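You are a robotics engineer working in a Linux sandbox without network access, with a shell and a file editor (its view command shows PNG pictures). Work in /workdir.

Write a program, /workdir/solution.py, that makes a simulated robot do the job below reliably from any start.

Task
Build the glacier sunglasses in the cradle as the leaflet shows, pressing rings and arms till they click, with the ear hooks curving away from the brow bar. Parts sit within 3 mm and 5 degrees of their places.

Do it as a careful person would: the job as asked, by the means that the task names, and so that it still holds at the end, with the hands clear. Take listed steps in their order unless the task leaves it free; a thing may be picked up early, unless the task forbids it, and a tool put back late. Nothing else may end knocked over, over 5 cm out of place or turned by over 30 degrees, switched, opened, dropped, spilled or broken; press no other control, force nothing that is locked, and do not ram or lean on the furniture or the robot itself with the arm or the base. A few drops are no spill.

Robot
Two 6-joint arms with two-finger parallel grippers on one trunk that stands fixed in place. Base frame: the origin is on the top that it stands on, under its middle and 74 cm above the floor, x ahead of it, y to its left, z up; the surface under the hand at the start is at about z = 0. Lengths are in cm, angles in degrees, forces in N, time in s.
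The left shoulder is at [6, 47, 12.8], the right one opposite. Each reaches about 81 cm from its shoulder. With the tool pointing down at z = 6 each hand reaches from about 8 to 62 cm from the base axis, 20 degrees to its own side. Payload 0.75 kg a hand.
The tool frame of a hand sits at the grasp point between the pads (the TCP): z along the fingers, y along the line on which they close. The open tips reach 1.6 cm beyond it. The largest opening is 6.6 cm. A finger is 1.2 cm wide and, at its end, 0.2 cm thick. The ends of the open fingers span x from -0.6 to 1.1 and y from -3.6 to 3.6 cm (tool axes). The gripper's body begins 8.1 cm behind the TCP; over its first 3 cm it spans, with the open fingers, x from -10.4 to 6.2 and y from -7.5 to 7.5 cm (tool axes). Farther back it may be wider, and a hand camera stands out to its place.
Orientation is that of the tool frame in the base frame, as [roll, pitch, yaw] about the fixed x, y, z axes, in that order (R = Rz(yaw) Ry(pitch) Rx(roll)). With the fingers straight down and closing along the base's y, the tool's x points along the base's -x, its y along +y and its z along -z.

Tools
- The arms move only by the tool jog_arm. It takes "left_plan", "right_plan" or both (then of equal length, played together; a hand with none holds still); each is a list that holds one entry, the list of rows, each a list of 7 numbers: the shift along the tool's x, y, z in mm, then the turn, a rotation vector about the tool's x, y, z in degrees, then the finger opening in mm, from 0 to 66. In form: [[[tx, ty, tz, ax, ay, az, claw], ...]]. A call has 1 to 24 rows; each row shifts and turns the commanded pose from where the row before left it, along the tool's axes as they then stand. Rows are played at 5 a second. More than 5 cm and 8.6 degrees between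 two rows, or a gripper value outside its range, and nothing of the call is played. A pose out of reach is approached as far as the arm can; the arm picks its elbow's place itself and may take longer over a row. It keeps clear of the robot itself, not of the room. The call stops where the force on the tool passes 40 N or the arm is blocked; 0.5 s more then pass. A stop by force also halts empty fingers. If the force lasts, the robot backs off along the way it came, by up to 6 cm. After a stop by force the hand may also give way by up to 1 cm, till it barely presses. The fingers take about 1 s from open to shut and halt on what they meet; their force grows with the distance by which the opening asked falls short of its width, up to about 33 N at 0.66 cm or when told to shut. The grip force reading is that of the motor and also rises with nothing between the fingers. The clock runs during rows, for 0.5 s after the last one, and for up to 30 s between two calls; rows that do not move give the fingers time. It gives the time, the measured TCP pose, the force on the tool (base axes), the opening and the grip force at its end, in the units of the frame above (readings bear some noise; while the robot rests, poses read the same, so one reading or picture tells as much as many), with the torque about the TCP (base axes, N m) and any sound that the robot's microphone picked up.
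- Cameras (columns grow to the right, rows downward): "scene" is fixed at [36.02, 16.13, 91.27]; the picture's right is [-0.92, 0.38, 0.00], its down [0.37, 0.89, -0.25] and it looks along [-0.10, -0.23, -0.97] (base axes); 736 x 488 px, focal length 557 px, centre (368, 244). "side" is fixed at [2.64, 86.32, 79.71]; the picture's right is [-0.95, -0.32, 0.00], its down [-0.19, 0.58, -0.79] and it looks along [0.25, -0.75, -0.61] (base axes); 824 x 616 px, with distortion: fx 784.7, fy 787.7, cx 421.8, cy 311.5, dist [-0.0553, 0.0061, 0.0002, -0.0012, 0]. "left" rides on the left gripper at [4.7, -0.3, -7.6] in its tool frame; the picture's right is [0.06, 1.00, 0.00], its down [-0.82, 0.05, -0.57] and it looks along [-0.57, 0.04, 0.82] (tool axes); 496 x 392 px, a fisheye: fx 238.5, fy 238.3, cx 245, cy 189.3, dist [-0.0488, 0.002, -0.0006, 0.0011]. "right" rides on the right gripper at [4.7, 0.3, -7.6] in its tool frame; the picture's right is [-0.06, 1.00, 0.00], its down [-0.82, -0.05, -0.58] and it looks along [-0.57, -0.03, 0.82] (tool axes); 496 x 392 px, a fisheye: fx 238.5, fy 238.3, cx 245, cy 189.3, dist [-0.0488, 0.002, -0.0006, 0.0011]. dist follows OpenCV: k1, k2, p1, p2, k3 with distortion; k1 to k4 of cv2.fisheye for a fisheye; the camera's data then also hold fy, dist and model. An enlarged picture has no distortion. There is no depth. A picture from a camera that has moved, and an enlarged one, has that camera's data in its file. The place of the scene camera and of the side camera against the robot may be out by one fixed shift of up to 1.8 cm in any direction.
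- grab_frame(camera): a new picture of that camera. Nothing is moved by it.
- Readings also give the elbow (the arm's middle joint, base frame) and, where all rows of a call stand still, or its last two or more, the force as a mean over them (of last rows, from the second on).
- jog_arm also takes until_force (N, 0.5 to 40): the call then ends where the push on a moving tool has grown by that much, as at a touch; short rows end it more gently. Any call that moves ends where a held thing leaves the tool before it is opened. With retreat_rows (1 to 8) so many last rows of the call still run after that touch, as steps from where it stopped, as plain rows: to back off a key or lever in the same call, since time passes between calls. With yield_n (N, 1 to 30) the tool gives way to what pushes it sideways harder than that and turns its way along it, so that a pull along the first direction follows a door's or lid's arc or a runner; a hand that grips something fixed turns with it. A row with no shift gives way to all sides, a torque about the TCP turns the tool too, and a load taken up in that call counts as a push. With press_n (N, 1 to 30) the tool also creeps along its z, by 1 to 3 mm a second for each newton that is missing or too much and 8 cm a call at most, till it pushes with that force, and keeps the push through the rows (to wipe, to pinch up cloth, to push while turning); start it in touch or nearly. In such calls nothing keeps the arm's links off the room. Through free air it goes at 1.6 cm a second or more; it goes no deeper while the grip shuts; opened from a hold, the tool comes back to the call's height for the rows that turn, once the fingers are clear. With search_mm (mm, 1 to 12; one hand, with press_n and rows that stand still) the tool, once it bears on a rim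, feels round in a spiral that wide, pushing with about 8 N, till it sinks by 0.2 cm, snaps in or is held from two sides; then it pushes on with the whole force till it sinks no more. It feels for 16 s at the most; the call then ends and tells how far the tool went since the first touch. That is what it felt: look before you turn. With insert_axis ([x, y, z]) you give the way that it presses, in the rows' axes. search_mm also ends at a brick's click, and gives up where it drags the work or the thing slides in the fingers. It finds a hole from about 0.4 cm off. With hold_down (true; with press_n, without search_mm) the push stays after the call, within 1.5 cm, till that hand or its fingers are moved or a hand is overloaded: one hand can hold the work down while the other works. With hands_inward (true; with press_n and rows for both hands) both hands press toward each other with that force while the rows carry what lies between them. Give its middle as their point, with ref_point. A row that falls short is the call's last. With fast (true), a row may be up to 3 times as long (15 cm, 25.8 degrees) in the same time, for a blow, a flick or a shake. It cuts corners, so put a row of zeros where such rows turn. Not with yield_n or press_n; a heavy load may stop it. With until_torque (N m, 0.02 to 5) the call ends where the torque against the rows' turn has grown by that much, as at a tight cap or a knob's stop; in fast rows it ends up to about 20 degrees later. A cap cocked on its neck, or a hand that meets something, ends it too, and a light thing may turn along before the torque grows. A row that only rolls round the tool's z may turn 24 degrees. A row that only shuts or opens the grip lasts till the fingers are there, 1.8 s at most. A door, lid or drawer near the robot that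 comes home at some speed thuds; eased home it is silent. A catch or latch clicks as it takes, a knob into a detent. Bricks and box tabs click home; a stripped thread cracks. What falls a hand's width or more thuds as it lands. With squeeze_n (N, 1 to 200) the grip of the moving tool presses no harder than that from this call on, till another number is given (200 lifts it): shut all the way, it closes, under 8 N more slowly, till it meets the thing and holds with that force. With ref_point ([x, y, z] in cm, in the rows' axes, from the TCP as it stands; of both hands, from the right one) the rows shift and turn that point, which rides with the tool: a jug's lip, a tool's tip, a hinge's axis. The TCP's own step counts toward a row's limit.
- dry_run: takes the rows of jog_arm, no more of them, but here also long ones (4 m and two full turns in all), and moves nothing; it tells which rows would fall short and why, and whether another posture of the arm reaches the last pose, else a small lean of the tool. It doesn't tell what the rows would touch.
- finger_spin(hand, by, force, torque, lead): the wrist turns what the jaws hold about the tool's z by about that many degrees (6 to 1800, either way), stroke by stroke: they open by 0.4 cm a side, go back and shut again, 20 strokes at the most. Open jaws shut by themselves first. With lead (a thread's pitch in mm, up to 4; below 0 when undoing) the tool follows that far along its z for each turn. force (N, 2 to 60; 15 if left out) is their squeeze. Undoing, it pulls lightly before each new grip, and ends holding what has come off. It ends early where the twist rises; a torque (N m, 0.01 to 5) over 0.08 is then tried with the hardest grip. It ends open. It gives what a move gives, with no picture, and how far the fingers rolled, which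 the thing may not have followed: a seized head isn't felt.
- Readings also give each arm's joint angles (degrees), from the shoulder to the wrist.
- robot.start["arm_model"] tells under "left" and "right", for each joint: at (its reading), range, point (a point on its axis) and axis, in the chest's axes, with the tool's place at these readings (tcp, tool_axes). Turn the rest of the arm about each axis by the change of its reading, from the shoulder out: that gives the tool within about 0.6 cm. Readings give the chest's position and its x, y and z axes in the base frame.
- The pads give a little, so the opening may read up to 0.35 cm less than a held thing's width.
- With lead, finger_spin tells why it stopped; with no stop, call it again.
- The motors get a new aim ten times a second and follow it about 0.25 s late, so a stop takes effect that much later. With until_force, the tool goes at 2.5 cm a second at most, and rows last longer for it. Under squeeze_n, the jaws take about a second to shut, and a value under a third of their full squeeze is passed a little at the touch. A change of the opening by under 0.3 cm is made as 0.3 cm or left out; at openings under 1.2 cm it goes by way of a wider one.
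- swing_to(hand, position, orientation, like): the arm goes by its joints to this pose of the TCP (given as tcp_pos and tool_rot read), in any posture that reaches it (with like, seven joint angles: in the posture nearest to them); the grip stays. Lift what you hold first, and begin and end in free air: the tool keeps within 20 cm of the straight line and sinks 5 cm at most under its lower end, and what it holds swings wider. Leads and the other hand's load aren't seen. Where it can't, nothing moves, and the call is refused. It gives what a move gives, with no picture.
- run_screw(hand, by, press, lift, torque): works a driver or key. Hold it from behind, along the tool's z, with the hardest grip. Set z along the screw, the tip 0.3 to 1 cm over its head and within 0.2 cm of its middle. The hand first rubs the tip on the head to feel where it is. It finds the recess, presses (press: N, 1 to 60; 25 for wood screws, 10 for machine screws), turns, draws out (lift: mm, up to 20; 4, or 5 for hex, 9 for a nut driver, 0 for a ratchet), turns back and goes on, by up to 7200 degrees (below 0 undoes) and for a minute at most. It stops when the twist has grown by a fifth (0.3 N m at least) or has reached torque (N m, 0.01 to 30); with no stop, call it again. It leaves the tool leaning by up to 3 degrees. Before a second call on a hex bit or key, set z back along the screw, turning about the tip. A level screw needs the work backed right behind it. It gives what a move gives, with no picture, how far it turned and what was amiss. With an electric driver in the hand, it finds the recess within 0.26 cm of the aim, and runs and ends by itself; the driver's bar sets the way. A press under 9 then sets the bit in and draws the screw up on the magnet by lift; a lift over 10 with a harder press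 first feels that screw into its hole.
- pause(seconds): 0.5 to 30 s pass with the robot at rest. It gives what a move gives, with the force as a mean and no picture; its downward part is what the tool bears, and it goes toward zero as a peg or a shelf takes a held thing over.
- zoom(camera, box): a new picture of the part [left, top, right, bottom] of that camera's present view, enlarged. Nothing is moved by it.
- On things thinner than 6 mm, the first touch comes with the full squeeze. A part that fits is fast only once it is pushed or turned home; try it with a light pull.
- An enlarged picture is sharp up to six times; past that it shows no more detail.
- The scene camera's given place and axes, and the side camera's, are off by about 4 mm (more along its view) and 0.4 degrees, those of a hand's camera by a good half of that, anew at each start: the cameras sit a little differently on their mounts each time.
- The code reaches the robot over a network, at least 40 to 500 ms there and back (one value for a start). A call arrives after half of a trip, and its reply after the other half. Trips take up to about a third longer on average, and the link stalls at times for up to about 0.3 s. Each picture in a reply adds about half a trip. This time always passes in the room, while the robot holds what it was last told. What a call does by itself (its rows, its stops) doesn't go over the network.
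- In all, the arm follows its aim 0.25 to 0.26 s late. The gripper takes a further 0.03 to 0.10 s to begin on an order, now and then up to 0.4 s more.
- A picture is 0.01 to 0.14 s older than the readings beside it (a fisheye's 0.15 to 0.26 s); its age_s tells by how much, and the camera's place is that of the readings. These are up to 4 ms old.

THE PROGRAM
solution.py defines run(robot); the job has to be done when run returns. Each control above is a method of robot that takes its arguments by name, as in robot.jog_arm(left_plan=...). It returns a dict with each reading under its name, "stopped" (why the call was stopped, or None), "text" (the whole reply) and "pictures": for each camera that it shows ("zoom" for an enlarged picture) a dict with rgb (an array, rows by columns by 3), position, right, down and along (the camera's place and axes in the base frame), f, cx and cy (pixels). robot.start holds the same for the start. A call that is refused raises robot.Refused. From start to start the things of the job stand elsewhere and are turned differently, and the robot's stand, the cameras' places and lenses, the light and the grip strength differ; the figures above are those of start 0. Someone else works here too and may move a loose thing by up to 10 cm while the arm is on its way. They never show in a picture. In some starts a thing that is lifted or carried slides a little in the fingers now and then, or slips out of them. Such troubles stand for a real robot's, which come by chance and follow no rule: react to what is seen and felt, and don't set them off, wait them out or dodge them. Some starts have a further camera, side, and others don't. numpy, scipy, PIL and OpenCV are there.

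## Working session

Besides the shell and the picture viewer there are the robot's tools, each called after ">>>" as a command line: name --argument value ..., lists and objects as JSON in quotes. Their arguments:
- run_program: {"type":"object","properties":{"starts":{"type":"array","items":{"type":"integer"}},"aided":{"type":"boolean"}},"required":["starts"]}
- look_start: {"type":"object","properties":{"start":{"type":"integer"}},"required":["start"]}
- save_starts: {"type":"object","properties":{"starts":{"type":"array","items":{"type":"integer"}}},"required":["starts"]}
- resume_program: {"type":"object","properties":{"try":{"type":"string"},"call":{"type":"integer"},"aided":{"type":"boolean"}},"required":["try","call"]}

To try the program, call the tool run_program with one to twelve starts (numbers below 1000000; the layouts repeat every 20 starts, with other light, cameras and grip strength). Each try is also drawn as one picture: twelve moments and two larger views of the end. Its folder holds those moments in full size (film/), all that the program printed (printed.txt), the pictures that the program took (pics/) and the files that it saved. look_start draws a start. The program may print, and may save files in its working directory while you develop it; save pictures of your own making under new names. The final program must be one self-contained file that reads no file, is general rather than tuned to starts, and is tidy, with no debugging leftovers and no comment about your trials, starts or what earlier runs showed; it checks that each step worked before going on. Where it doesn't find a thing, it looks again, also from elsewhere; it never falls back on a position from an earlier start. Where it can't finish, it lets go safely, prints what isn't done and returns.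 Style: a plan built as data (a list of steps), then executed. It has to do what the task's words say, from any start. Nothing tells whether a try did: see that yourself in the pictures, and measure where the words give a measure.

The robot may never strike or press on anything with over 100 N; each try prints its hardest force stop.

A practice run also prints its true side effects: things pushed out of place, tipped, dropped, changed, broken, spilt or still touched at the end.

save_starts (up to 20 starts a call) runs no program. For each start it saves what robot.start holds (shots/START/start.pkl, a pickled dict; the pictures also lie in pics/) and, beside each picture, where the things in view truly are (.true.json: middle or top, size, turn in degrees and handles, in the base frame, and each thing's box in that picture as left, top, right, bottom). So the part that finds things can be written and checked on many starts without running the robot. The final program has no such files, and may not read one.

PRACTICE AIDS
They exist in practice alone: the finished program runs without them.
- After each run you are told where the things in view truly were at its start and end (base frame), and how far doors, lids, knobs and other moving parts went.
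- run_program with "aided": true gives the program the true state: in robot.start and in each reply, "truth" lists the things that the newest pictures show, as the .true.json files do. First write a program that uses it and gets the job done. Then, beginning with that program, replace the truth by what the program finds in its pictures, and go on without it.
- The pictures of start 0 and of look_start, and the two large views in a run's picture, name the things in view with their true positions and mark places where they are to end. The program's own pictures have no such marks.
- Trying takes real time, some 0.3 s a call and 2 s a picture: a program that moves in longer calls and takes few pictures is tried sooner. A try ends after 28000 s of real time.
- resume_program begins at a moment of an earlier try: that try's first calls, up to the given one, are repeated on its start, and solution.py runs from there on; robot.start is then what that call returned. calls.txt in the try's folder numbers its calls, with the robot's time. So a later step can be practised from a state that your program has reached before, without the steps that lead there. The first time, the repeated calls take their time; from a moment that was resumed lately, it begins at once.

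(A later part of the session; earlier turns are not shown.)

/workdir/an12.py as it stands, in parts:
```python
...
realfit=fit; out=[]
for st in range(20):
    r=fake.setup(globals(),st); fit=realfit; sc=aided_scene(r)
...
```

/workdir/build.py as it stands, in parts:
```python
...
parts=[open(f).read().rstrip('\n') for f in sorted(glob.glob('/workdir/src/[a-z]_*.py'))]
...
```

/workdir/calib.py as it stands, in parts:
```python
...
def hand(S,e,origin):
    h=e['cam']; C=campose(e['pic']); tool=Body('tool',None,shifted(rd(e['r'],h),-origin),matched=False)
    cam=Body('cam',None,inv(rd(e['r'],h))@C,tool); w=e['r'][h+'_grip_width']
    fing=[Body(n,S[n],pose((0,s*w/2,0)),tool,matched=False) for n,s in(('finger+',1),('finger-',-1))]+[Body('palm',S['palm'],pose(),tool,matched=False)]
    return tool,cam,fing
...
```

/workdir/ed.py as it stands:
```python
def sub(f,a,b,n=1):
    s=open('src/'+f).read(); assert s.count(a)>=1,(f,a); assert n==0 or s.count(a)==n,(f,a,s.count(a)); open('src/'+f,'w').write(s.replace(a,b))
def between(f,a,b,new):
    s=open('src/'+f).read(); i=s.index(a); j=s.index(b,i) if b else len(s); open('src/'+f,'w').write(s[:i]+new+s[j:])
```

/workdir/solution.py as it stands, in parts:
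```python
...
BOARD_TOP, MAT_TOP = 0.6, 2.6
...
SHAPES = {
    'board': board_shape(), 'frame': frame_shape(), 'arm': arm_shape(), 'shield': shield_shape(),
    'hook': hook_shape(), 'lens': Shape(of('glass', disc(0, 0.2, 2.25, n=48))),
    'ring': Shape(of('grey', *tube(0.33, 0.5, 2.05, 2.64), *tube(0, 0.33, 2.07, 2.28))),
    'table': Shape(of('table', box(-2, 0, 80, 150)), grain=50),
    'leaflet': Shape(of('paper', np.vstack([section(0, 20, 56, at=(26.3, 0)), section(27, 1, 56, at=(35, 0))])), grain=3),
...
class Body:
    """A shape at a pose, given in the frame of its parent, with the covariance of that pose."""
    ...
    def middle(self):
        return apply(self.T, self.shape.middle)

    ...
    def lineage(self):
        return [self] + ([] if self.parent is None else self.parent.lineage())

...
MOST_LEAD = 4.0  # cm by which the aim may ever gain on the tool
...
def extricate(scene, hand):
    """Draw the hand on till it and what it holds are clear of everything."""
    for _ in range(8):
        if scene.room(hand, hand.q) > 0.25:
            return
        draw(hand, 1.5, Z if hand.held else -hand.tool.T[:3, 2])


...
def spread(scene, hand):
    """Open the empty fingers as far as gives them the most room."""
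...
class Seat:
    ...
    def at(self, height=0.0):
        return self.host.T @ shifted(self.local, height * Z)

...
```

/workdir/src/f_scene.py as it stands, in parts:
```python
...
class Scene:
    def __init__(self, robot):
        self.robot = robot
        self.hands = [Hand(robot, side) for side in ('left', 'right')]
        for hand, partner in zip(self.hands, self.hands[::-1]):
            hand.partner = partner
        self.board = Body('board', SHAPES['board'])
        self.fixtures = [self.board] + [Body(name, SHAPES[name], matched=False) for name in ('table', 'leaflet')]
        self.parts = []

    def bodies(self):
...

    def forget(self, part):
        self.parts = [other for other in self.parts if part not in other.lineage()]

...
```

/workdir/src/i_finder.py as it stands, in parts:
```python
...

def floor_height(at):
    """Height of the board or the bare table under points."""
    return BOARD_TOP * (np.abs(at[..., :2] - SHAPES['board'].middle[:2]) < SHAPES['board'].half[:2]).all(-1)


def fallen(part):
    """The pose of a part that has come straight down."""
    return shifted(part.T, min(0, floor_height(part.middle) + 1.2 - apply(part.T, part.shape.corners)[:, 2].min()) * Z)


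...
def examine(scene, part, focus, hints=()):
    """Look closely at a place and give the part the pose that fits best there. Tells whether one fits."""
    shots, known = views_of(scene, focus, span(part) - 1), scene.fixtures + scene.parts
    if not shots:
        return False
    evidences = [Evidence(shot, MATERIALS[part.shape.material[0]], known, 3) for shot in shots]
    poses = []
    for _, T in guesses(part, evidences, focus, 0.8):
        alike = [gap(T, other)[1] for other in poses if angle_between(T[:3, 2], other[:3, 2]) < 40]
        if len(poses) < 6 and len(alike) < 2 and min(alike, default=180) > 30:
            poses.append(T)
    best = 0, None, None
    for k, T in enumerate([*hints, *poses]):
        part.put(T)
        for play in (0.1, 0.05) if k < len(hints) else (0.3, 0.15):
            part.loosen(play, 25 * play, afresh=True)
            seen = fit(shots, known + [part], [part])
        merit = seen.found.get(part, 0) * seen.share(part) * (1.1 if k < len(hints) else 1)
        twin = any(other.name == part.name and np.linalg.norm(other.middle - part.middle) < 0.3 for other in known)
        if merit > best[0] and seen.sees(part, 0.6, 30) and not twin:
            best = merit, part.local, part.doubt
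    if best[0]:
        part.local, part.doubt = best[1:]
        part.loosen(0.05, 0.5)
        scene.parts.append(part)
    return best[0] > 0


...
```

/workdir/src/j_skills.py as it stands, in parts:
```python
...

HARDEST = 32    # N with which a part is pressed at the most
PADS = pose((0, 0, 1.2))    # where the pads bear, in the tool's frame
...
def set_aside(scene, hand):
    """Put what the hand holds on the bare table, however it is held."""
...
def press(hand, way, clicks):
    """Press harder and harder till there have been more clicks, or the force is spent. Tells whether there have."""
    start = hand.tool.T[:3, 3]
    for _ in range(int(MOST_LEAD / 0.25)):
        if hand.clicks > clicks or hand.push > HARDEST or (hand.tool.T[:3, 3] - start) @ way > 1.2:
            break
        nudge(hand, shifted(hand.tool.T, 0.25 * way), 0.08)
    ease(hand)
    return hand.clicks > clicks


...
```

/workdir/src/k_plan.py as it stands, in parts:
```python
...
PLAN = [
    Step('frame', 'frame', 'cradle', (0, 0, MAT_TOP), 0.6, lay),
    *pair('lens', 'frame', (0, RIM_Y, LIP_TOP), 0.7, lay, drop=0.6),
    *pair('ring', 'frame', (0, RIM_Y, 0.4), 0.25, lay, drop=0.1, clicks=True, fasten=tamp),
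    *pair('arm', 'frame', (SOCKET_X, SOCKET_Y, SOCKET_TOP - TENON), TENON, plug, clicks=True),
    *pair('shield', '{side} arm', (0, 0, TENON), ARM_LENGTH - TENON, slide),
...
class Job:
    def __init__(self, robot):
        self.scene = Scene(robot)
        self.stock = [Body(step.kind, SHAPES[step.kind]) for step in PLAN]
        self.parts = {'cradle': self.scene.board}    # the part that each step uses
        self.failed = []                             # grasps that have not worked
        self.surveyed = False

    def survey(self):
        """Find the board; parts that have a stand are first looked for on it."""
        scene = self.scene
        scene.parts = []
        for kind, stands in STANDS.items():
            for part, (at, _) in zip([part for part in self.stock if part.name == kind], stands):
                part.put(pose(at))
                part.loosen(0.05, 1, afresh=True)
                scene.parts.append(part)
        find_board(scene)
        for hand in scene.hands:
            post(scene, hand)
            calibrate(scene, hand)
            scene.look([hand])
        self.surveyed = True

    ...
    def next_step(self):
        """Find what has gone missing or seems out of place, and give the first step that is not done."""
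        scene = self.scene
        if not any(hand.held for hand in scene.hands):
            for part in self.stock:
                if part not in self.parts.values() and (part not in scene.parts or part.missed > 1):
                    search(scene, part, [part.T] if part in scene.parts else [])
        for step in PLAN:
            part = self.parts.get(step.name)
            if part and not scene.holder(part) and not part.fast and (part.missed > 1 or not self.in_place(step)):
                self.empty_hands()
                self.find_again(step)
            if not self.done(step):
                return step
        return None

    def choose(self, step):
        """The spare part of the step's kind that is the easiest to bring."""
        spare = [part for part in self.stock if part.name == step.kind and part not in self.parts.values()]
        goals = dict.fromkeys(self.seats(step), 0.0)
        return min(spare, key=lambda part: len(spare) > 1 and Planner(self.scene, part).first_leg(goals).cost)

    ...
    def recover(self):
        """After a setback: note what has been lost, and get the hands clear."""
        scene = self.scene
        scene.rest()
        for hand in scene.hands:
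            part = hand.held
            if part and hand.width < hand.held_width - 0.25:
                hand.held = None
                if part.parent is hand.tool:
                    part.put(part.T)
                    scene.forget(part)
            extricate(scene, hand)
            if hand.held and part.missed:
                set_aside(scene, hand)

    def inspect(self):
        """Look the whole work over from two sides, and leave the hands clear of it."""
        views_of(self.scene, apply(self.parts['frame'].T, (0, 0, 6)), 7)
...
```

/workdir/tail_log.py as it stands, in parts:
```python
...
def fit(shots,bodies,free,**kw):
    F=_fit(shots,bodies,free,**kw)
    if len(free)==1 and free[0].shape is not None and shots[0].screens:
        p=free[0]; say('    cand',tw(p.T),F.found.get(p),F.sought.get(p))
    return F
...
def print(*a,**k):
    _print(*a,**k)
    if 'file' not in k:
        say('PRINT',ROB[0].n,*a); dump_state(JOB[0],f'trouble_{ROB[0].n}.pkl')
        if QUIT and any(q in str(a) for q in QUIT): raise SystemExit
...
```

```bash
cd /workdir && python - <<'E'
from ed import *
sub('f_scene.py',"def __init__(self, robot):\n        self.robot = robot\n","def __init__(self, robot, kinds):\n        self.robot = robot\n")
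sub('f_scene.py',"        self.parts = []\n","""        self.stock = [Body(kind, SHAPES[kind]) for kind in kinds]
        self.parts = []    # those of the stock whose places are known
""")
sub('f_scene.py',"    def forget(self","""    def riders(self, part):
        \"\"\"A part and all that sits on it.\"\"\"
        return [other for other in self.stock if part in other.lineage()]

    def forget(self""")
sub('i_finder.py',"seen = fit(shots, known + [part], [part])","seen = fit(shots, known + scene.riders(part), [part])")
sub('i_finder.py',"scene.parts.append(part)","scene.parts += scene.riders(part)")
between('i_finder.py',"def floor_height","def fallen",'''def floor_height(at):
    """Height of the cradle, the board or the bare table under points."""
    board = SHAPES['board']
    on_board = (np.abs(at[..., :2] - board.middle[:2]) < board.half[:2]).all(-1)
    return np.maximum(BOARD_TOP * on_board, MAT_TOP * (np.abs(at[..., :2]) < (4.5, 9)).all(-1))


''')
sub('k_plan.py',"""        self.scene = Scene(robot)
        self.stock = [Body(step.kind, SHAPES[step.kind]) for step in PLAN]
""","""        self.scene = Scene(robot, [step.kind for step in PLAN])
""")
sub('k_plan.py',"for part in self.stock if part.name == kind]","for part in scene.stock if part.name == kind]")
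sub('k_plan.py',"for part in self.stock:","for part in scene.stock:")
sub('k_plan.py',"for part in self.stock if part.name == step.kind","for part in self.scene.stock if part.name == step.kind")
sub('k_plan.py',"""            extricate(scene, hand)
            if hand.held and part.missed:
                set_aside(scene, hand)
""","""            extricate(scene, hand)
            if hand.held is None:
                spread(scene, hand)
            elif part.missed:
                set_aside(scene, hand)
""")
sub('j_skills.py',"HARDEST = 32 ","HARDEST = 34 ")
sub('j_skills.py',"range(int(MOST_LEAD / 0.25))","range(20)")
E
python build.py tail_dev.py tail_log.py cfg.py && python -m py_compile solution.py && cat > undefined.py <<'E'
import ast,builtins,sys,symtable
src=open('solution.py').read(); t=symtable.symtable(src,'s','exec'); top={s.get_name() for s in t.get_symbols() if s.is_assigned() or s.is_imported() or s.is_namespace()}
used=set()
def walk(x):
    for s in x.get_symbols():
        if s.is_referenced() and (s.is_global() or x is t):
            used.add(s.get_name())
            if s.get_name() not in top and not hasattr(builtins,s.get_name()): print('undefined',s.get_name(),'in',x.get_name())
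    for c in x.get_children(): walk(c)
walk(t); print('unused',sorted(top-used)); print('long',[i+1 for i,l in enumerate(src.split('\n')) if len(l)>120][:20])
E
python undefined.py
```

```text
unused ['io']
long [291, 1232, 1273, 2039, 2042, 2057, 2067, 2072, 2086, 2090, 2116, 2118, 2128, 2156]
```

>>> run_program --starts '[0,1,2,4,5,6,9,11,13,18]' --aided true

```text
start 0: the program ran to its end; ended at 1057 s after 641 calls; force stops 0; side effects: none; picture: runs/015_start0/film.png
truly, at the start (base frame, cm): glacier frame middle [41.5, 16.2, 2.1], turned -90.0 degrees; dark lens middle [31.0, 21.2, 1.9], turned -90.0 degrees; side shield middle [40.8, -8.0, 2.1], turned -126.0 degrees; ear hook middle [41.1, -20.3, 3.7], turned -90.0 degrees; dark lens middle [31.0, 12.2, 1.9], turned -90.0 degrees; side shield middle [38.8, -12.8, 2.1], turned 121.0 degrees; ear hook middle [41.1, -24.8, 3.7], turned -90.0 degrees; lens ring middle [31.0, -13.8, 1.9], turned -90.0 degrees; temple arm middle [42.7, 2.8, 6.4], turned -90.0 degrees; lens ring middle [31.0, -22.8, 1.9], turned -90.0 degrees; temple arm middle [42.7, -3.2, 6.4], turned -90.0 degrees; frame cradle middle [33.0, -0.3, 1.9], turned -90.0 degrees; small parts board middle [35.5, -0.3, 1.7], turned -90.0 degrees; glacier sunglasses leaflet middle [59.2, 1.2, 13.3], turned -93.0 degrees
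truly, at the end (base frame, cm): glacier frame middle [32.9, -0.4, 3.2], turned -90.0 degrees; dark lens middle [33.0, -4.1, 3.2], turned -92.0 degrees; side shield middle [40.7, -8.1, 2.1], turned -126.0 degrees; ear hook middle [41.0, -20.4, 3.7], turned -90.0 degrees; dark lens middle [32.9, 3.2, 2.9], turned -91.0 degrees; side shield middle [38.7, -12.9, 2.1], turned 121.0 degrees; ear hook middle [41.0, -24.9, 3.7], turned -90.0 degrees; lens ring middle [30.9, -13.9, 1.9], turned -90.0 degrees; temple arm middle [42.6, 2.6, 6.4], turned -90.0 degrees; lens ring middle [30.9, -22.9, 1.9], turned -90.0 degrees; temple arm middle [42.6, -3.4, 6.4], turned -90.0 degrees; frame cradle middle [32.9, -0.5, 1.9], turned -90.0 degrees; orange cloth middle [35.6, -57.7, 2.0], its own corners [[30.0, -52.7, 0.1], [26.5, -59.2, 0.8], [45.3, -60.9, 0.1], [40.4, -48.5, 0.1]], 23% lying open; purple t-shirt middle [38.3, 58.3, 4.8], its own corners (two of the hem, then the upper outer ends) [[37.4, 67.7, 0.8], [40.1, 57.3, 0.6], [25.3, 66.4, 1.6], [44.2, 65.2, 0.5]], the middle of its top edge [35.0, 47.3, 0.9], 12% lying open; laundry tray middle [36.0, 57.5, 2.5], turned 180.0 degrees; small parts board middle [35.4, -0.4, 1.7], turned -90.0 degrees
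right lens: the lens is not in its place
right lens: the fingers did not close on the lens
right lens: the fingers did not close on the lens
right lens: the fingers did not close on the lens
right lens: the fingers did not close on the lens
right lens: the fingers did not close on the lens
right lens: the fingers did not close on the lens
right lens: the fingers did not close on the lens
Not done: right lens, left ring, right ring, left arm, right arm, left shield, right shield, left hook, right hook.

start 1: the program ran to its end; ended at 3204 s after 1798 calls; force stops 0; side effects: none; picture: runs/015_start1/film.png
truly, at the start (base frame, cm): glacier frame middle [39.2, 21.7, 2.2], turned -34.0 degrees; dark lens middle [31.0, 26.2, 1.9], turned -90.0 degrees; side shield middle [41.9, 3.8, 2.1], turned 92.0 degrees; ear hook middle [41.1, -15.3, 3.7], turned -90.0 degrees; dark lens middle [31.0, 17.2, 1.9], turned -90.0 degrees; side shield middle [41.5, -10.3, 2.1], turned -90.0 degrees; ear hook middle [41.1, -19.8, 3.7], turned -90.0 degrees; lens ring middle [31.0, -8.8, 1.9], turned -90.0 degrees; temple arm middle [42.7, 7.8, 6.4], turned -90.0 degrees; lens ring middle [31.0, -17.8, 1.9], turned -90.0 degrees; temple arm middle [42.7, 1.8, 6.4], turned -90.0 degrees; frame cradle middle [33.0, 4.7, 1.9], turned -90.0 degrees; small parts board middle [35.5, 4.7, 1.7], turned -90.0 degrees; glacier sunglasses leaflet middle [59.6, 9.5, 13.3], turned -91.0 degrees; purple t-shirt middle [38.2, 63.3, 4.8], its own corners (two of the hem, then the upper outer ends) [[37.4, 72.7, 0.8], [40.1, 62.3, 0.6], [25.3, 71.4, 1.6], [44.2, 70.3, 0.5]], the middle of its top edge [35.0, 52.3, 0.9], 12% lying open
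truly, at the end (base frame, cm): glacier frame middle [23.0, 2.0, 0.9], turned -81.0 degrees; dark lens middle [20.9, 11.2, 0.4], turned -137.0 degrees; side shield middle [41.9, 3.9, 2.1], turned 92.0 degrees; ear hook middle [41.1, -15.2, 3.7], turned -90.0 degrees; dark lens middle [31.0, 17.3, 1.9], turned -90.0 degrees; side shield middle [41.5, -10.2, 2.1], turned -90.0 degrees; ear hook middle [41.1, -19.7, 3.7], turned -90.0 degrees; lens ring middle [31.0, -8.7, 1.9], turned -90.0 degrees; temple arm middle [42.7, 7.9, 6.4], turned -90.0 degrees; lens ring middle [31.0, -17.7, 1.9], turned -90.0 degrees; temple arm middle [42.7, 1.9, 6.4], turned -90.0 degrees; purple t-shirt middle [38.2, 63.3, 4.8], its own corners (two of the hem, then the upper outer ends) [[37.4, 72.7, 0.8], [40.1, 62.3, 0.6], [25.3, 71.4, 1.6], [44.2, 70.3, 0.5]], the middle of its top edge [35.0, 52.3, 0.9], 12% lying open; frame cradle middle [32.7, 5.1, 1.9], turned -89.0 degrees; orange cloth middle [35.7, -52.7, 2.0], its own corners [[30.0, -47.7, 0.1], [26.6, -54.2, 0.8], [45.3, -55.8, 0.1], [40.5, -43.5, 0.1]], 23% lying open; laundry tray middle [36.0, 62.5, 2.5], turned -180.0 degrees; small parts board middle [35.5, 4.8, 1.7], turned -90.0 degrees
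left lens: the lens is not where it was
left lens: the frame is not where it was
left lens: the frame is not where it was
left lens: the frame is not where it was
left lens: the frame is not where it was
left lens: the lens is not where it was
left lens: the lens is not where it was
left lens: the lens is not where it was
Not done: frame, left lens, right lens, left ring, right ring, left arm, right arm, left shield, right shield, left hook, right hook.

start 2: the program ran to its end; ended at 3416 s after 1895 calls; force stops 0; side effects: none; picture: runs/015_start2/film.png
truly, at the start (base frame, cm): glacier frame middle [38.9, 17.2, 2.1], turned -29.0 degrees; dark lens middle [31.0, 21.2, 2.0], turned -90.0 degrees; side shield middle [39.9, -10.0, 2.1], turned 12.0 degrees; ear hook middle [41.1, -20.3, 3.7], turned -90.0 degrees; dark lens middle [31.0, 12.2, 1.9], turned -90.0 degrees; side shield middle [41.5, -15.3, 2.1], turned -90.0 degrees; ear hook middle [41.1, -24.8, 3.7], turned -90.0 degrees; lens ring middle [31.0, -13.8, 1.9], turned -90.0 degrees; temple arm middle [42.7, 2.8, 6.4], turned -90.0 degrees; lens ring middle [31.0, -22.8, 1.9], turned -90.0 degrees; temple arm middle [42.7, -3.2, 6.4], turned -90.0 degrees; frame cradle middle [33.0, -0.3, 1.9], turned -90.0 degrees; small parts board middle [35.5, -0.3, 1.7], turned -90.0 degrees; glacier sunglasses leaflet middle [59.0, -2.2, 13.3], turned -90.0 degrees
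truly, at the end (base frame, cm): glacier frame middle [22.1, -3.4, 0.6], turned -88.0 degrees; dark lens middle [21.2, 5.4, 0.3], turned -138.0 degrees; side shield middle [39.9, -10.0, 2.1], turned 12.0 degrees; ear hook middle [41.1, -20.3, 3.7], turned -90.0 degrees; dark lens middle [22.0, 0.2, 0.3], turned -89.0 degrees; side shield middle [41.5, -15.3, 2.1], turned -90.0 degrees; ear hook middle [41.1, -24.8, 3.7], turned -90.0 degrees; lens ring middle [30.8, -13.8, 1.9], turned -97.0 degrees; temple arm middle [42.7, 2.8, 6.4], turned -90.0 degrees; lens ring middle [31.0, -22.8, 1.9], turned -90.0 degrees; temple arm middle [42.7, -3.2, 6.4], turned -90.0 degrees; frame cradle middle [32.8, -0.1, 1.9], turned -89.0 degrees; orange cloth middle [35.6, -57.7, 2.0], its own corners [[30.0, -52.7, 0.1], [26.5, -59.2, 0.8], [45.3, -60.9, 0.1], [40.4, -48.5, 0.1]], 23% lying open; purple t-shirt middle [38.3, 58.3, 4.8], its own corners (two of the hem, then the upper outer ends) [[37.4, 67.7, 0.8], [40.1, 57.3, 0.6], [25.3, 66.4, 1.6], [44.2, 65.2, 0.5]], the middle of its top edge [35.0, 47.3, 0.9], 12% lying open; small parts board middle [35.5, -0.3, 1.7], turned -90.0 degrees; laundry tray middle [36.0, 57.5, 2.5], turned 180.0 degrees
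left lens: the frame is not where it was
left lens: the lens is not in its place
left lens: the fingers did not close on the lens
left lens: the fingers did not close on the lens
left lens: the fingers did not close on the lens
right lens: the lens is not where it was
right lens: there is no free way for the left hand
right lens: the lens is not where it was
right lens: the frame is not where it was
right lens: the lens is not where it was
right lens: the lens is not where it was
frame: no grasp brings the frame to its place
frame: no grasp brings the frame to its place
frame: no grasp brings the frame to its place
frame: no grasp brings the frame to its place
frame: no grasp brings the frame to its place
frame: no grasp brings the frame to its place
frame: no grasp brings the frame to its place
frame: no grasp brings the frame to its place
Not done: frame, right lens, left ring, right ring, left arm, right arm, left shield, right shield, left hook, right hook.

start 4: the program ran to its end; ended at 1218 s after 635 calls; force stops 0; side effects: none; picture: runs/015_start4/film.png
truly, at the start (base frame, cm): glacier frame middle [41.3, 23.1, 2.1], turned -105.0 degrees; dark lens middle [31.0, 26.2, 1.9], turned -90.0 degrees; side shield middle [46.6, -3.7, 1.5], turned -11.0 degrees; ear hook middle [41.1, -15.3, 3.7], turned -90.0 degrees; dark lens middle [31.0, 17.2, 1.9], turned -90.0 degrees; side shield middle [40.3, -9.0, 2.1], turned 71.0 degrees; ear hook middle [41.1, -19.8, 3.7], turned -90.0 degrees; lens ring middle [31.0, -8.8, 1.9], turned -90.0 degrees; temple arm middle [42.7, 7.8, 6.4], turned -90.0 degrees; lens ring middle [31.0, -17.8, 1.9], turned -90.0 degrees; temple arm middle [42.7, 1.8, 6.4], turned -90.0 degrees;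 frame cradle middle [33.0, 4.7, 1.9], turned -90.0 degrees; small parts board middle [35.5, 4.7, 1.7], turned -90.0 degrees; glacier sunglasses leaflet middle [59.8, 1.8, 13.3], turned -87.0 degrees
truly, at the end (base frame, cm): glacier frame middle [33.1, 4.8, 3.2], turned -89.0 degrees; dark lens middle [33.0, 8.4, 2.9], turned -91.0 degrees; side shield middle [46.6, -3.7, 1.5], turned -11.0 degrees; ear hook middle [41.1, -15.3, 3.7], turned -90.0 degrees; dark lens middle [33.2, 1.0, 3.2], turned -93.0 degrees; side shield middle [40.3, -9.0, 2.1], turned 71.0 degrees; ear hook middle [41.1, -19.8, 3.7], turned -90.0 degrees; lens ring middle [31.0, -8.8, 1.9], turned -90.0 degrees; temple arm middle [42.7, 7.8, 6.4], turned -90.0 degrees; lens ring middle [31.0, -17.8, 1.9], turned -90.0 degrees; temple arm middle [42.7, 1.8, 6.4], turned -90.0 degrees; frame cradle middle [33.0, 4.7, 1.9], turned -90.0 degrees; orange cloth middle [35.7, -52.7, 2.0], its own corners [[30.0, -47.7, 0.1], [26.6, -54.2, 0.8], [45.3, -55.8, 0.1], [40.5, -43.5, 0.1]], 23% lying open; purple t-shirt middle [38.2, 63.3, 4.8], its own corners (two of the hem, then the upper outer ends) [[37.4, 72.7, 0.8], [40.1, 62.3, 0.6], [25.3, 71.4, 1.6], [44.2, 70.3, 0.5]], the middle of its top edge [35.0, 52.3, 0.9], 12% lying open; small parts board middle [35.5, 4.7, 1.7], turned -90.0 degrees; laundry tray middle [36.0, 62.5, 2.5], turned -180.0 degrees
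right lens: the lens is not in its place
right lens: the fingers did not close on the lens
right lens: the fingers did not close on the lens
right lens: the fingers did not close on the lens
right lens: the fingers did not close on the lens
right lens: the fingers did not close on the lens
right lens: the fingers did not close on the lens
right lens: the fingers did not close on the lens
Not done: right lens, left ring, right ring, left arm, right arm, left shield, right shield, left hook, right hook.

start 5: the program ran to its end; ended at 2411 s after 1268 calls; force stops 0; side effects: none; picture: runs/015_start5/film.png
truly, at the start (base frame, cm): glacier frame middle [41.5, 16.2, 2.1], turned -90.0 degrees; dark lens middle [31.0, 21.2, 1.9], turned -90.0 degrees; side shield middle [43.8, -14.3, 2.1], turned -174.0 degrees; ear hook middle [41.1, -20.3, 3.7], turned -90.0 degrees; dark lens middle [31.0, 12.2, 1.9], turned -90.0 degrees; side shield middle [45.4, -6.7, 2.1], turned -126.0 degrees; ear hook middle [41.1, -24.8, 3.7], turned -90.0 degrees; lens ring middle [31.0, -13.8, 1.9], turned -90.0 degrees; temple arm middle [42.7, 2.8, 6.4], turned -90.0 degrees; lens ring middle [31.0, -22.8, 1.9], turned -90.0 degrees; temple arm middle [42.7, -3.2, 6.4], turned -90.0 degrees; frame cradle middle [33.0, -0.3, 1.9], turned -90.0 degrees; small parts board middle [35.5, -0.3, 1.7], turned -90.0 degrees; glacier sunglasses leaflet middle [59.1, -0.8, 13.3], turned -91.0 degrees
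truly, at the end (base frame, cm): glacier frame middle [32.8, -0.4, 3.2], turned -89.0 degrees; dark lens middle [32.7, 3.2, 2.9], turned -88.0 degrees; side shield middle [33.6, -7.4, 5.3], turned -90.0 degrees; ear hook middle [32.6, -7.4, 14.8], turned -89.0 degrees; dark lens middle [32.8, -4.0, 2.9], turned -91.0 degrees; side shield middle [33.5, 6.6, 5.3], turned -89.0 degrees; ear hook middle [32.5, 6.7, 14.8], turned -94.0 degrees; lens ring middle [32.7, 3.2, 3.3], turned -91.0 degrees; temple arm middle [33.5, 6.6, 8.8], turned -89.0 degrees; lens ring middle [32.8, -4.0, 3.3], turned -89.0 degrees; temple arm middle [33.6, -7.5, 8.8], turned -89.0 degrees; frame cradle middle [32.8, -0.4, 1.9], turned -90.0 degrees; purple t-shirt middle [38.2, 58.3, 4.8], its own corners (two of the hem, then the upper outer ends) [[37.4, 67.7, 0.8], [40.1, 57.3, 0.6], [25.3, 66.4, 1.6], [44.2, 65.3, 0.5]], the middle of its top edge [35.0, 47.3, 0.9], 12% lying open; orange cloth middle [35.7, -57.7, 2.0], its own corners [[30.0, -52.7, 0.1], [26.6, -59.2, 0.8], [45.3, -60.8, 0.1], [40.5, -48.5, 0.1]], 23% lying open; small parts board middle [35.2, -0.5, 1.7], turned -90.0 degrees; laundry tray middle [36.0, 57.5, 2.5], turned -180.0 degrees
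The sunglasses are built.

start 6: the program ran to its end; ended at 2054 s after 1186 calls; force stops 0; side effects: none; picture: runs/015_start6/film.png
truly, at the start (base frame, cm): glacier frame middle [40.5, 16.5, 1.9], turned 68.0 degrees; dark lens middle [31.0, 16.2, 1.9], turned -90.0 degrees; side shield middle [40.7, -13.8, 2.1], turned 150.0 degrees; ear hook middle [41.1, -25.3, 3.7], turned -90.0 degrees; dark lens middle [31.0, 7.2, 1.9], turned -90.0 degrees; side shield middle [45.4, -20.7, 2.1], turned 41.0 degrees; ear hook middle [41.1, -29.8, 3.7], turned -90.0 degrees; lens ring middle [31.0, -18.8, 1.9], turned -90.0 degrees; temple arm middle [42.7, -2.2, 6.4], turned -90.0 degrees; lens ring middle [31.0, -27.8, 1.9], turned -90.0 degrees; temple arm middle [42.7, -8.2, 6.4], turned -90.0 degrees; frame cradle middle [33.0, -5.3, 1.9], turned -90.0 degrees; small parts board middle [35.5, -5.3, 1.7], turned -90.0 degrees; glacier sunglasses leaflet middle [59.3, -4.9, 13.3], turned -91.0 degrees
truly, at the end (base frame, cm): glacier frame middle [22.4, -2.9, 0.6], turned -92.0 degrees; dark lens middle [22.5, -6.4, 0.6], turned -83.0 degrees; side shield middle [40.6, -13.7, 2.1], turned 150.0 degrees; ear hook middle [41.0, -25.2, 3.7], turned -90.0 degrees; dark lens middle [22.5, 0.6, 0.3], turned -93.0 degrees; side shield middle [45.3, -20.6, 2.1], turned 41.0 degrees; ear hook middle [41.0, -29.7, 3.7], turned -90.0 degrees; lens ring middle [30.9, -18.7, 1.9], turned -90.0 degrees; temple arm middle [42.6, -2.1, 6.4], turned -90.0 degrees; lens ring middle [30.9, -27.7, 1.9], turned -90.0 degrees; temple arm middle [42.6, -8.1, 6.4], turned -90.0 degrees; frame cradle middle [32.2, -6.3, 1.9], turned -93.0 degrees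; purple t-shirt middle [38.3, 53.3, 4.8], its own corners (two of the hem, then the upper outer ends) [[37.4, 62.7, 0.8], [40.1, 52.3, 0.6], [25.3, 61.4, 1.6], [44.2, 60.2, 0.5]], the middle of its top edge [35.0, 42.3, 0.9], 12% lying open; orange cloth middle [35.6, -62.7, 2.0], its own corners [[30.0, -57.7, 0.1], [26.5, -64.2, 0.8], [45.3, -65.9, 0.1], [40.4, -53.5, 0.1]], 23% lying open; laundry tray middle [36.0, 52.5, 2.5], turned 180.0 degrees; small parts board middle [35.4, -5.2, 1.7], turned -90.0 degrees
right lens: the lens is not in its place
right lens: the fingers did not close on the lens
right lens: the fingers did not close on the lens
right lens: the fingers did not close on the lens
frame: the frame does not go down
frame: no grasp brings the frame to its place
frame: the frame is not in its place
frame: the frame is not in its place
frame: the frame does not go down
frame: something holds the right hand down
frame: no grasp brings the frame to its place
frame: no grasp brings the frame to its place
Not done: frame, right lens, left ring, right ring, left arm, right arm, left shield, right shield, left hook, right hook.

start 9: the program ran to its end; ended at 2064 s after 1235 calls; force stops 0; side effects: none; picture: runs/015_start9/film.png
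truly, at the start (base frame, cm): glacier frame middle [41.5, 21.2, 2.1], turned -90.0 degrees; dark lens middle [31.0, 26.2, 1.9], turned -90.0 degrees; side shield middle [41.5, -5.3, 2.1], turned -90.0 degrees; ear hook middle [41.1, -15.3, 3.7], turned -90.0 degrees; dark lens middle [31.0, 17.2, 1.9], turned -90.0 degrees; side shield middle [41.2, -2.5, 2.1], turned 98.0 degrees; ear hook middle [41.1, -19.8, 3.7], turned -90.0 degrees; lens ring middle [31.0, -8.8, 1.9], turned -90.0 degrees; temple arm middle [42.7, 7.8, 6.4], turned -90.0 degrees; lens ring middle [31.0, -17.8, 1.9], turned -90.0 degrees; temple arm middle [42.7, 1.8, 6.4], turned -90.0 degrees; frame cradle middle [33.0, 4.7, 1.9], turned -90.0 degrees; small parts board middle [35.5, 4.7, 1.7], turned -90.0 degrees; glacier sunglasses leaflet middle [59.0, 1.2, 13.3], turned -88.0 degrees; purple t-shirt middle [38.2, 63.3, 4.8], its own corners (two of the hem, then the upper outer ends) [[37.4, 72.7, 0.8], [40.1, 62.3, 0.6], [25.3, 71.4, 1.6], [44.2, 70.3, 0.5]], the middle of its top edge [35.0, 52.3, 0.9], 12% lying open
truly, at the end (base frame, cm): glacier frame middle [32.9, 4.6, 3.2], turned -89.0 degrees; dark lens middle [33.0, 1.1, 2.9], turned -87.0 degrees; side shield middle [33.5, 11.7, 5.3], turned -88.0 degrees; ear hook middle [32.9, -2.4, 14.8], turned -89.0 degrees; dark lens middle [32.8, 8.3, 2.9], turned -88.0 degrees; side shield middle [33.9, -2.4, 5.3], turned 91.0 degrees; ear hook middle [32.5, 11.7, 14.8], turned -88.0 degrees; lens ring middle [32.8, 8.2, 3.3], turned -85.0 degrees; temple arm middle [33.5, 11.7, 8.8], turned -88.0 degrees; lens ring middle [33.0, 1.0, 3.3], turned -89.0 degrees; temple arm middle [33.9, -2.4, 8.8], turned -89.0 degrees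; frame cradle middle [32.9, 4.6, 1.9], turned -90.0 degrees; purple t-shirt middle [38.2, 63.3, 4.8], its own corners (two of the hem, then the upper outer ends) [[37.4, 72.7, 0.8], [40.1, 62.3, 0.6], [25.3, 71.4, 1.6], [44.2, 70.3, 0.5]], the middle of its top edge [35.0, 52.3, 0.9], 12% lying open; orange cloth middle [35.7, -52.7, 2.0], its own corners [[30.0, -47.7, 0.1], [26.6, -54.2, 0.8], [45.3, -55.8, 0.1], [40.5, -43.5, 0.1]], 23% lying open; laundry tray middle [36.0, 62.5, 2.5], turned -180.0 degrees; small parts board middle [35.3, 4.6, 1.7], turned -90.0 degrees
right lens: the lens is not in its place
The sunglasses are built.

start 11: the program ran to its end; ended at 536 s after 280 calls; force stops 0; side effects: none; picture: runs/015_start11/film.png
truly, at the start (base frame, cm): glacier frame middle [42.4, 21.7, 1.9], turned -95.0 degrees; dark lens middle [31.0, 21.2, 1.9], turned -90.0 degrees; side shield middle [41.5, -10.3, 2.1], turned -90.0 degrees; ear hook middle [41.1, -20.3, 3.7], turned -90.0 degrees; dark lens middle [31.0, 12.2, 1.9], turned -90.0 degrees; side shield middle [48.1, -9.4, 0.5], turned -107.0 degrees; ear hook middle [41.1, -24.8, 3.7], turned -90.0 degrees; lens ring middle [31.0, -13.8, 1.9], turned -90.0 degrees; temple arm middle [42.7, 2.8, 6.4], turned -90.0 degrees; lens ring middle [31.0, -22.8, 1.9], turned -90.0 degrees; temple arm middle [42.7, -3.2, 6.4], turned -90.0 degrees; frame cradle middle [33.0, -0.3, 1.9], turned -90.0 degrees; small parts board middle [35.5, -0.3, 1.7], turned -90.0 degrees; glacier sunglasses leaflet middle [59.4, -1.8, 13.3], turned -89.0 degrees
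truly, at the end (base frame, cm): glacier frame middle [36.6, 18.7, 1.4], turned -84.0 degrees; dark lens middle [31.0, 21.2, 1.9], turned -90.0 degrees; side shield middle [41.5, -10.3, 2.1], turned -90.0 degrees; ear hook middle [41.1, -20.3, 3.7], turned -90.0 degrees; dark lens middle [31.0, 12.2, 1.9], turned -90.0 degrees; side shield middle [48.1, -9.4, 0.5], turned -107.0 degrees; ear hook middle [41.1, -24.8, 3.7], turned -90.0 degrees; lens ring middle [31.0, -13.8, 1.9], turned -90.0 degrees; temple arm middle [42.7, 2.8, 6.4], turned -90.0 degrees; lens ring middle [31.0, -22.8, 1.9], turned -90.0 degrees; temple arm middle [42.7, -3.2, 6.4], turned -90.0 degrees; orange cloth middle [35.6, -57.7, 2.0], its own corners [[30.0, -52.7, 0.1], [26.5, -59.2, 0.8], [45.3, -60.9, 0.1], [40.4, -48.5, 0.1]], 23% lying open; frame cradle middle [33.0, -0.3, 1.9], turned -90.0 degrees; purple t-shirt middle [38.3, 58.3, 4.8], its own corners (two of the hem, then the upper outer ends) [[37.4, 67.7, 0.8], [40.1, 57.3, 0.6], [25.3, 66.4, 1.6], [44.2, 65.2, 0.5]], the middle of its top edge [35.0, 47.3, 0.9], 12% lying open; small parts board middle [35.5, -0.3, 1.7], turned -90.0 degrees; laundry tray middle [36.0, 57.5, 2.5], turned 180.0 degrees
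frame: the frame slipped out of the left hand
frame: no grasp brings the frame to its place
frame: no grasp brings the frame to its place
frame: no grasp brings the frame to its place
frame: no grasp brings the frame to its place
frame: no grasp brings the frame to its place
frame: no grasp brings the frame to its place
frame: no grasp brings the frame to its place
Not done: frame, left lens, right lens, left ring, right ring, left arm, right arm, left shield, right shield, left hook, right hook.

start 13: the program ran to its end; ended at 1009 s after 559 calls; force stops 0; side effects: none; picture: runs/015_start13/film.png
truly, at the start (base frame, cm): glacier frame middle [39.6, 19.1, 2.0], turned -162.0 degrees; dark lens middle [31.0, 21.2, 1.9], turned -90.0 degrees; side shield middle [42.9, -8.6, 2.1], turned -99.0 degrees; ear hook middle [41.1, -20.3, 3.7], turned -90.0 degrees; dark lens middle [31.0, 12.2, 1.9], turned -90.0 degrees; side shield middle [47.5, -15.6, 0.5], turned -97.0 degrees; ear hook middle [41.1, -24.8, 3.7], turned -90.0 degrees; lens ring middle [31.0, -13.8, 1.9], turned -90.0 degrees; temple arm middle [42.7, 2.8, 6.4], turned -90.0 degrees; lens ring middle [31.0, -22.8, 1.9], turned -90.0 degrees; temple arm middle [42.7, -3.2, 6.4], turned -90.0 degrees; frame cradle middle [33.0, -0.3, 1.9], turned -90.0 degrees; small parts board middle [35.5, -0.3, 1.7], turned -90.0 degrees; glacier sunglasses leaflet middle [59.5, 1.1, 13.3], turned -88.0 degrees
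truly, at the end (base frame, cm): glacier frame middle [32.9, 0.2, 3.2], turned -88.0 degrees; dark lens middle [30.7, 21.3, 1.9], turned -90.0 degrees; side shield middle [42.8, -8.4, 2.1], turned -99.0 degrees; ear hook middle [41.1, -20.1, 3.7], turned -90.0 degrees; dark lens middle [33.0, 3.7, 3.2], turned -90.0 degrees; side shield middle [47.5, -15.6, 0.5], turned -97.0 degrees; ear hook middle [41.1, -24.6, 3.7], turned -90.0 degrees; lens ring middle [30.9, -13.7, 1.9], turned -90.0 degrees; temple arm middle [42.5, 2.9, 6.4], turned -90.0 degrees; lens ring middle [31.0, -22.7, 1.9], turned -90.0 degrees; temple arm middle [42.5, -3.1, 6.4], turned -90.0 degrees; orange cloth middle [35.7, -57.7, 2.0], its own corners [[30.0, -52.7, 0.1], [26.6, -59.2, 0.8], [45.3, -60.8, 0.1], [40.5, -48.5, 0.1]], 23% lying open; frame cradle middle [32.8, 0.1, 1.9], turned -89.0 degrees; purple t-shirt middle [38.2, 58.3, 4.8], its own corners (two of the hem, then the upper outer ends) [[37.4, 67.7, 0.8], [40.1, 57.3, 0.6], [25.3, 66.4, 1.6], [44.2, 65.3, 0.5]], the middle of its top edge [35.0, 47.3, 0.9], 12% lying open; small parts board middle [35.3, -0.1, 1.7], turned -90.0 degrees; laundry tray middle [36.0, 57.5, 2.5], turned -180.0 degrees
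left lens: the lens is not in its place
left lens: the fingers did not close on the lens
left lens: the fingers did not close on the lens
left lens: the fingers did not close on the lens
left lens: the fingers did not close on the lens
left lens: the fingers did not close on the lens
left lens: the fingers did not close on the lens
left lens: the fingers did not close on the lens
Not done: left lens, right lens, left ring, right ring, left arm, right arm, left shield, right shield, left hook, right hook.

start 18: the program ran to its end; ended at 1429 s after 801 calls; force stops 0; side effects: none; picture: runs/015_start18/film.png
truly, at the start (base frame, cm): glacier frame middle [41.5, 11.2, 2.1], turned -90.0 degrees; dark lens middle [31.0, 16.2, 1.9], turned -90.0 degrees; side shield middle [47.4, -13.3, 0.6], turned 117.0 degrees; ear hook middle [41.1, -25.3, 3.7], turned -90.0 degrees; dark lens middle [31.0, 7.2, 1.9], turned -90.0 degrees; side shield middle [40.4, -13.0, 2.1], turned -177.0 degrees; ear hook middle [41.1, -29.8, 3.7], turned -90.0 degrees; lens ring middle [31.0, -18.8, 1.9], turned -90.0 degrees; temple arm middle [42.7, -2.2, 6.4], turned -90.0 degrees; lens ring middle [31.0, -27.8, 1.9], turned -90.0 degrees; temple arm middle [42.7, -8.2, 6.4], turned -90.0 degrees; frame cradle middle [33.0, -5.3, 1.9], turned -90.0 degrees; small parts board middle [35.5, -5.3, 1.7], turned -90.0 degrees; glacier sunglasses leaflet middle [59.2, -1.2, 13.3], turned -92.0 degrees
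truly, at the end (base frame, cm): glacier frame middle [33.0, -5.2, 3.2], turned -91.0 degrees; dark lens middle [32.9, -8.8, 2.9], turned -93.0 degrees; side shield middle [47.4, -13.3, 0.6], turned 118.0 degrees; ear hook middle [41.1, -25.3, 3.7], turned -90.0 degrees; dark lens middle [33.0, -1.6, 2.9], turned -92.0 degrees; side shield middle [40.4, -13.0, 2.1], turned -177.0 degrees; ear hook middle [41.1, -29.8, 3.7], turned -90.0 degrees; lens ring middle [31.0, -18.8, 1.9], turned -90.0 degrees; temple arm middle [42.7, -2.2, 6.4], turned -90.0 degrees; lens ring middle [31.0, -27.8, 1.9], turned -90.0 degrees; temple arm middle [42.7, -8.2, 6.4], turned -90.0 degrees; frame cradle middle [33.0, -5.3, 1.9], turned -90.0 degrees; purple t-shirt middle [38.2, 53.3, 4.8], its own corners (two of the hem, then the upper outer ends) [[37.4, 62.7, 0.8], [40.1, 52.3, 0.6], [25.3, 61.4, 1.6], [44.2, 60.3, 0.5]], the middle of its top edge [35.0, 42.3, 0.9], 12% lying open; orange cloth middle [35.7, -62.7, 2.0], its own corners [[30.0, -57.7, 0.1], [26.6, -64.2, 0.8], [45.3, -65.8, 0.1], [40.5, -53.5, 0.1]], 23% lying open; laundry tray middle [36.0, 52.5, 2.5], turned -180.0 degrees; small parts board middle [35.5, -5.3, 1.7], turned -90.0 degrees
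frame: the frame is not where it was
left lens: the lens is not in its place
left lens: the fingers did not close on the lens
left ring: the fingers did not close on the ring
left ring: the fingers did not close on the ring
left ring: the fingers did not close on the ring
left ring: the fingers did not close on the ring
left ring: the fingers did not close on the ring
left ring: the fingers did not close on the ring
left ring: the fingers did not close on the ring
left ring: the fingers did not close on the ring
Not done: left ring, right ring, left arm, right arm, left shield, right shield, left hook, right hook.
```

```bash
cd /workdir && ls && wc -l src/*.py
```

```text
D1.json
__pycache__
an1.py
an10.py
an11.py
an12.py
an13.py
an14.py
an15.py
an16.py
an17.py
an18.py
an19.py
an2.py
an3.py
an4.py
an5.py
an6.py
an7.py
an8.py
an9.py
build.py
cal1.pkl
calib.py
calib2.py
cfg.py
cols.pkl
dev.py
dump.py
ed.py
exp1.py
exp2.py
exp_ctrl.py
exp_ctrl2.py
exp_ctrl3.py
fake.py
found.pkl
fv.py
lib0.py
models_p.py
mont.py
ortho.py
pics
plot.py
poses9.pkl
runs
shots
solution.py
src
start0
t1.py
t2.py
tail_dev.py
tail_log.py
trace.py
undefined.py
  204 src/a_geometry.py
   96 src/b_shapes.py
  237 src/c_vision.py
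   82 src/d_chain.py
  157 src/e_hand.py
  129 src/f_scene.py
  206 src/g_motion.py
  224 src/h_grasps.py
  257 src/i_finder.py
  210 src/j_skills.py
  210 src/k_plan.py
   93 src/kin0.py
 2105 total
```

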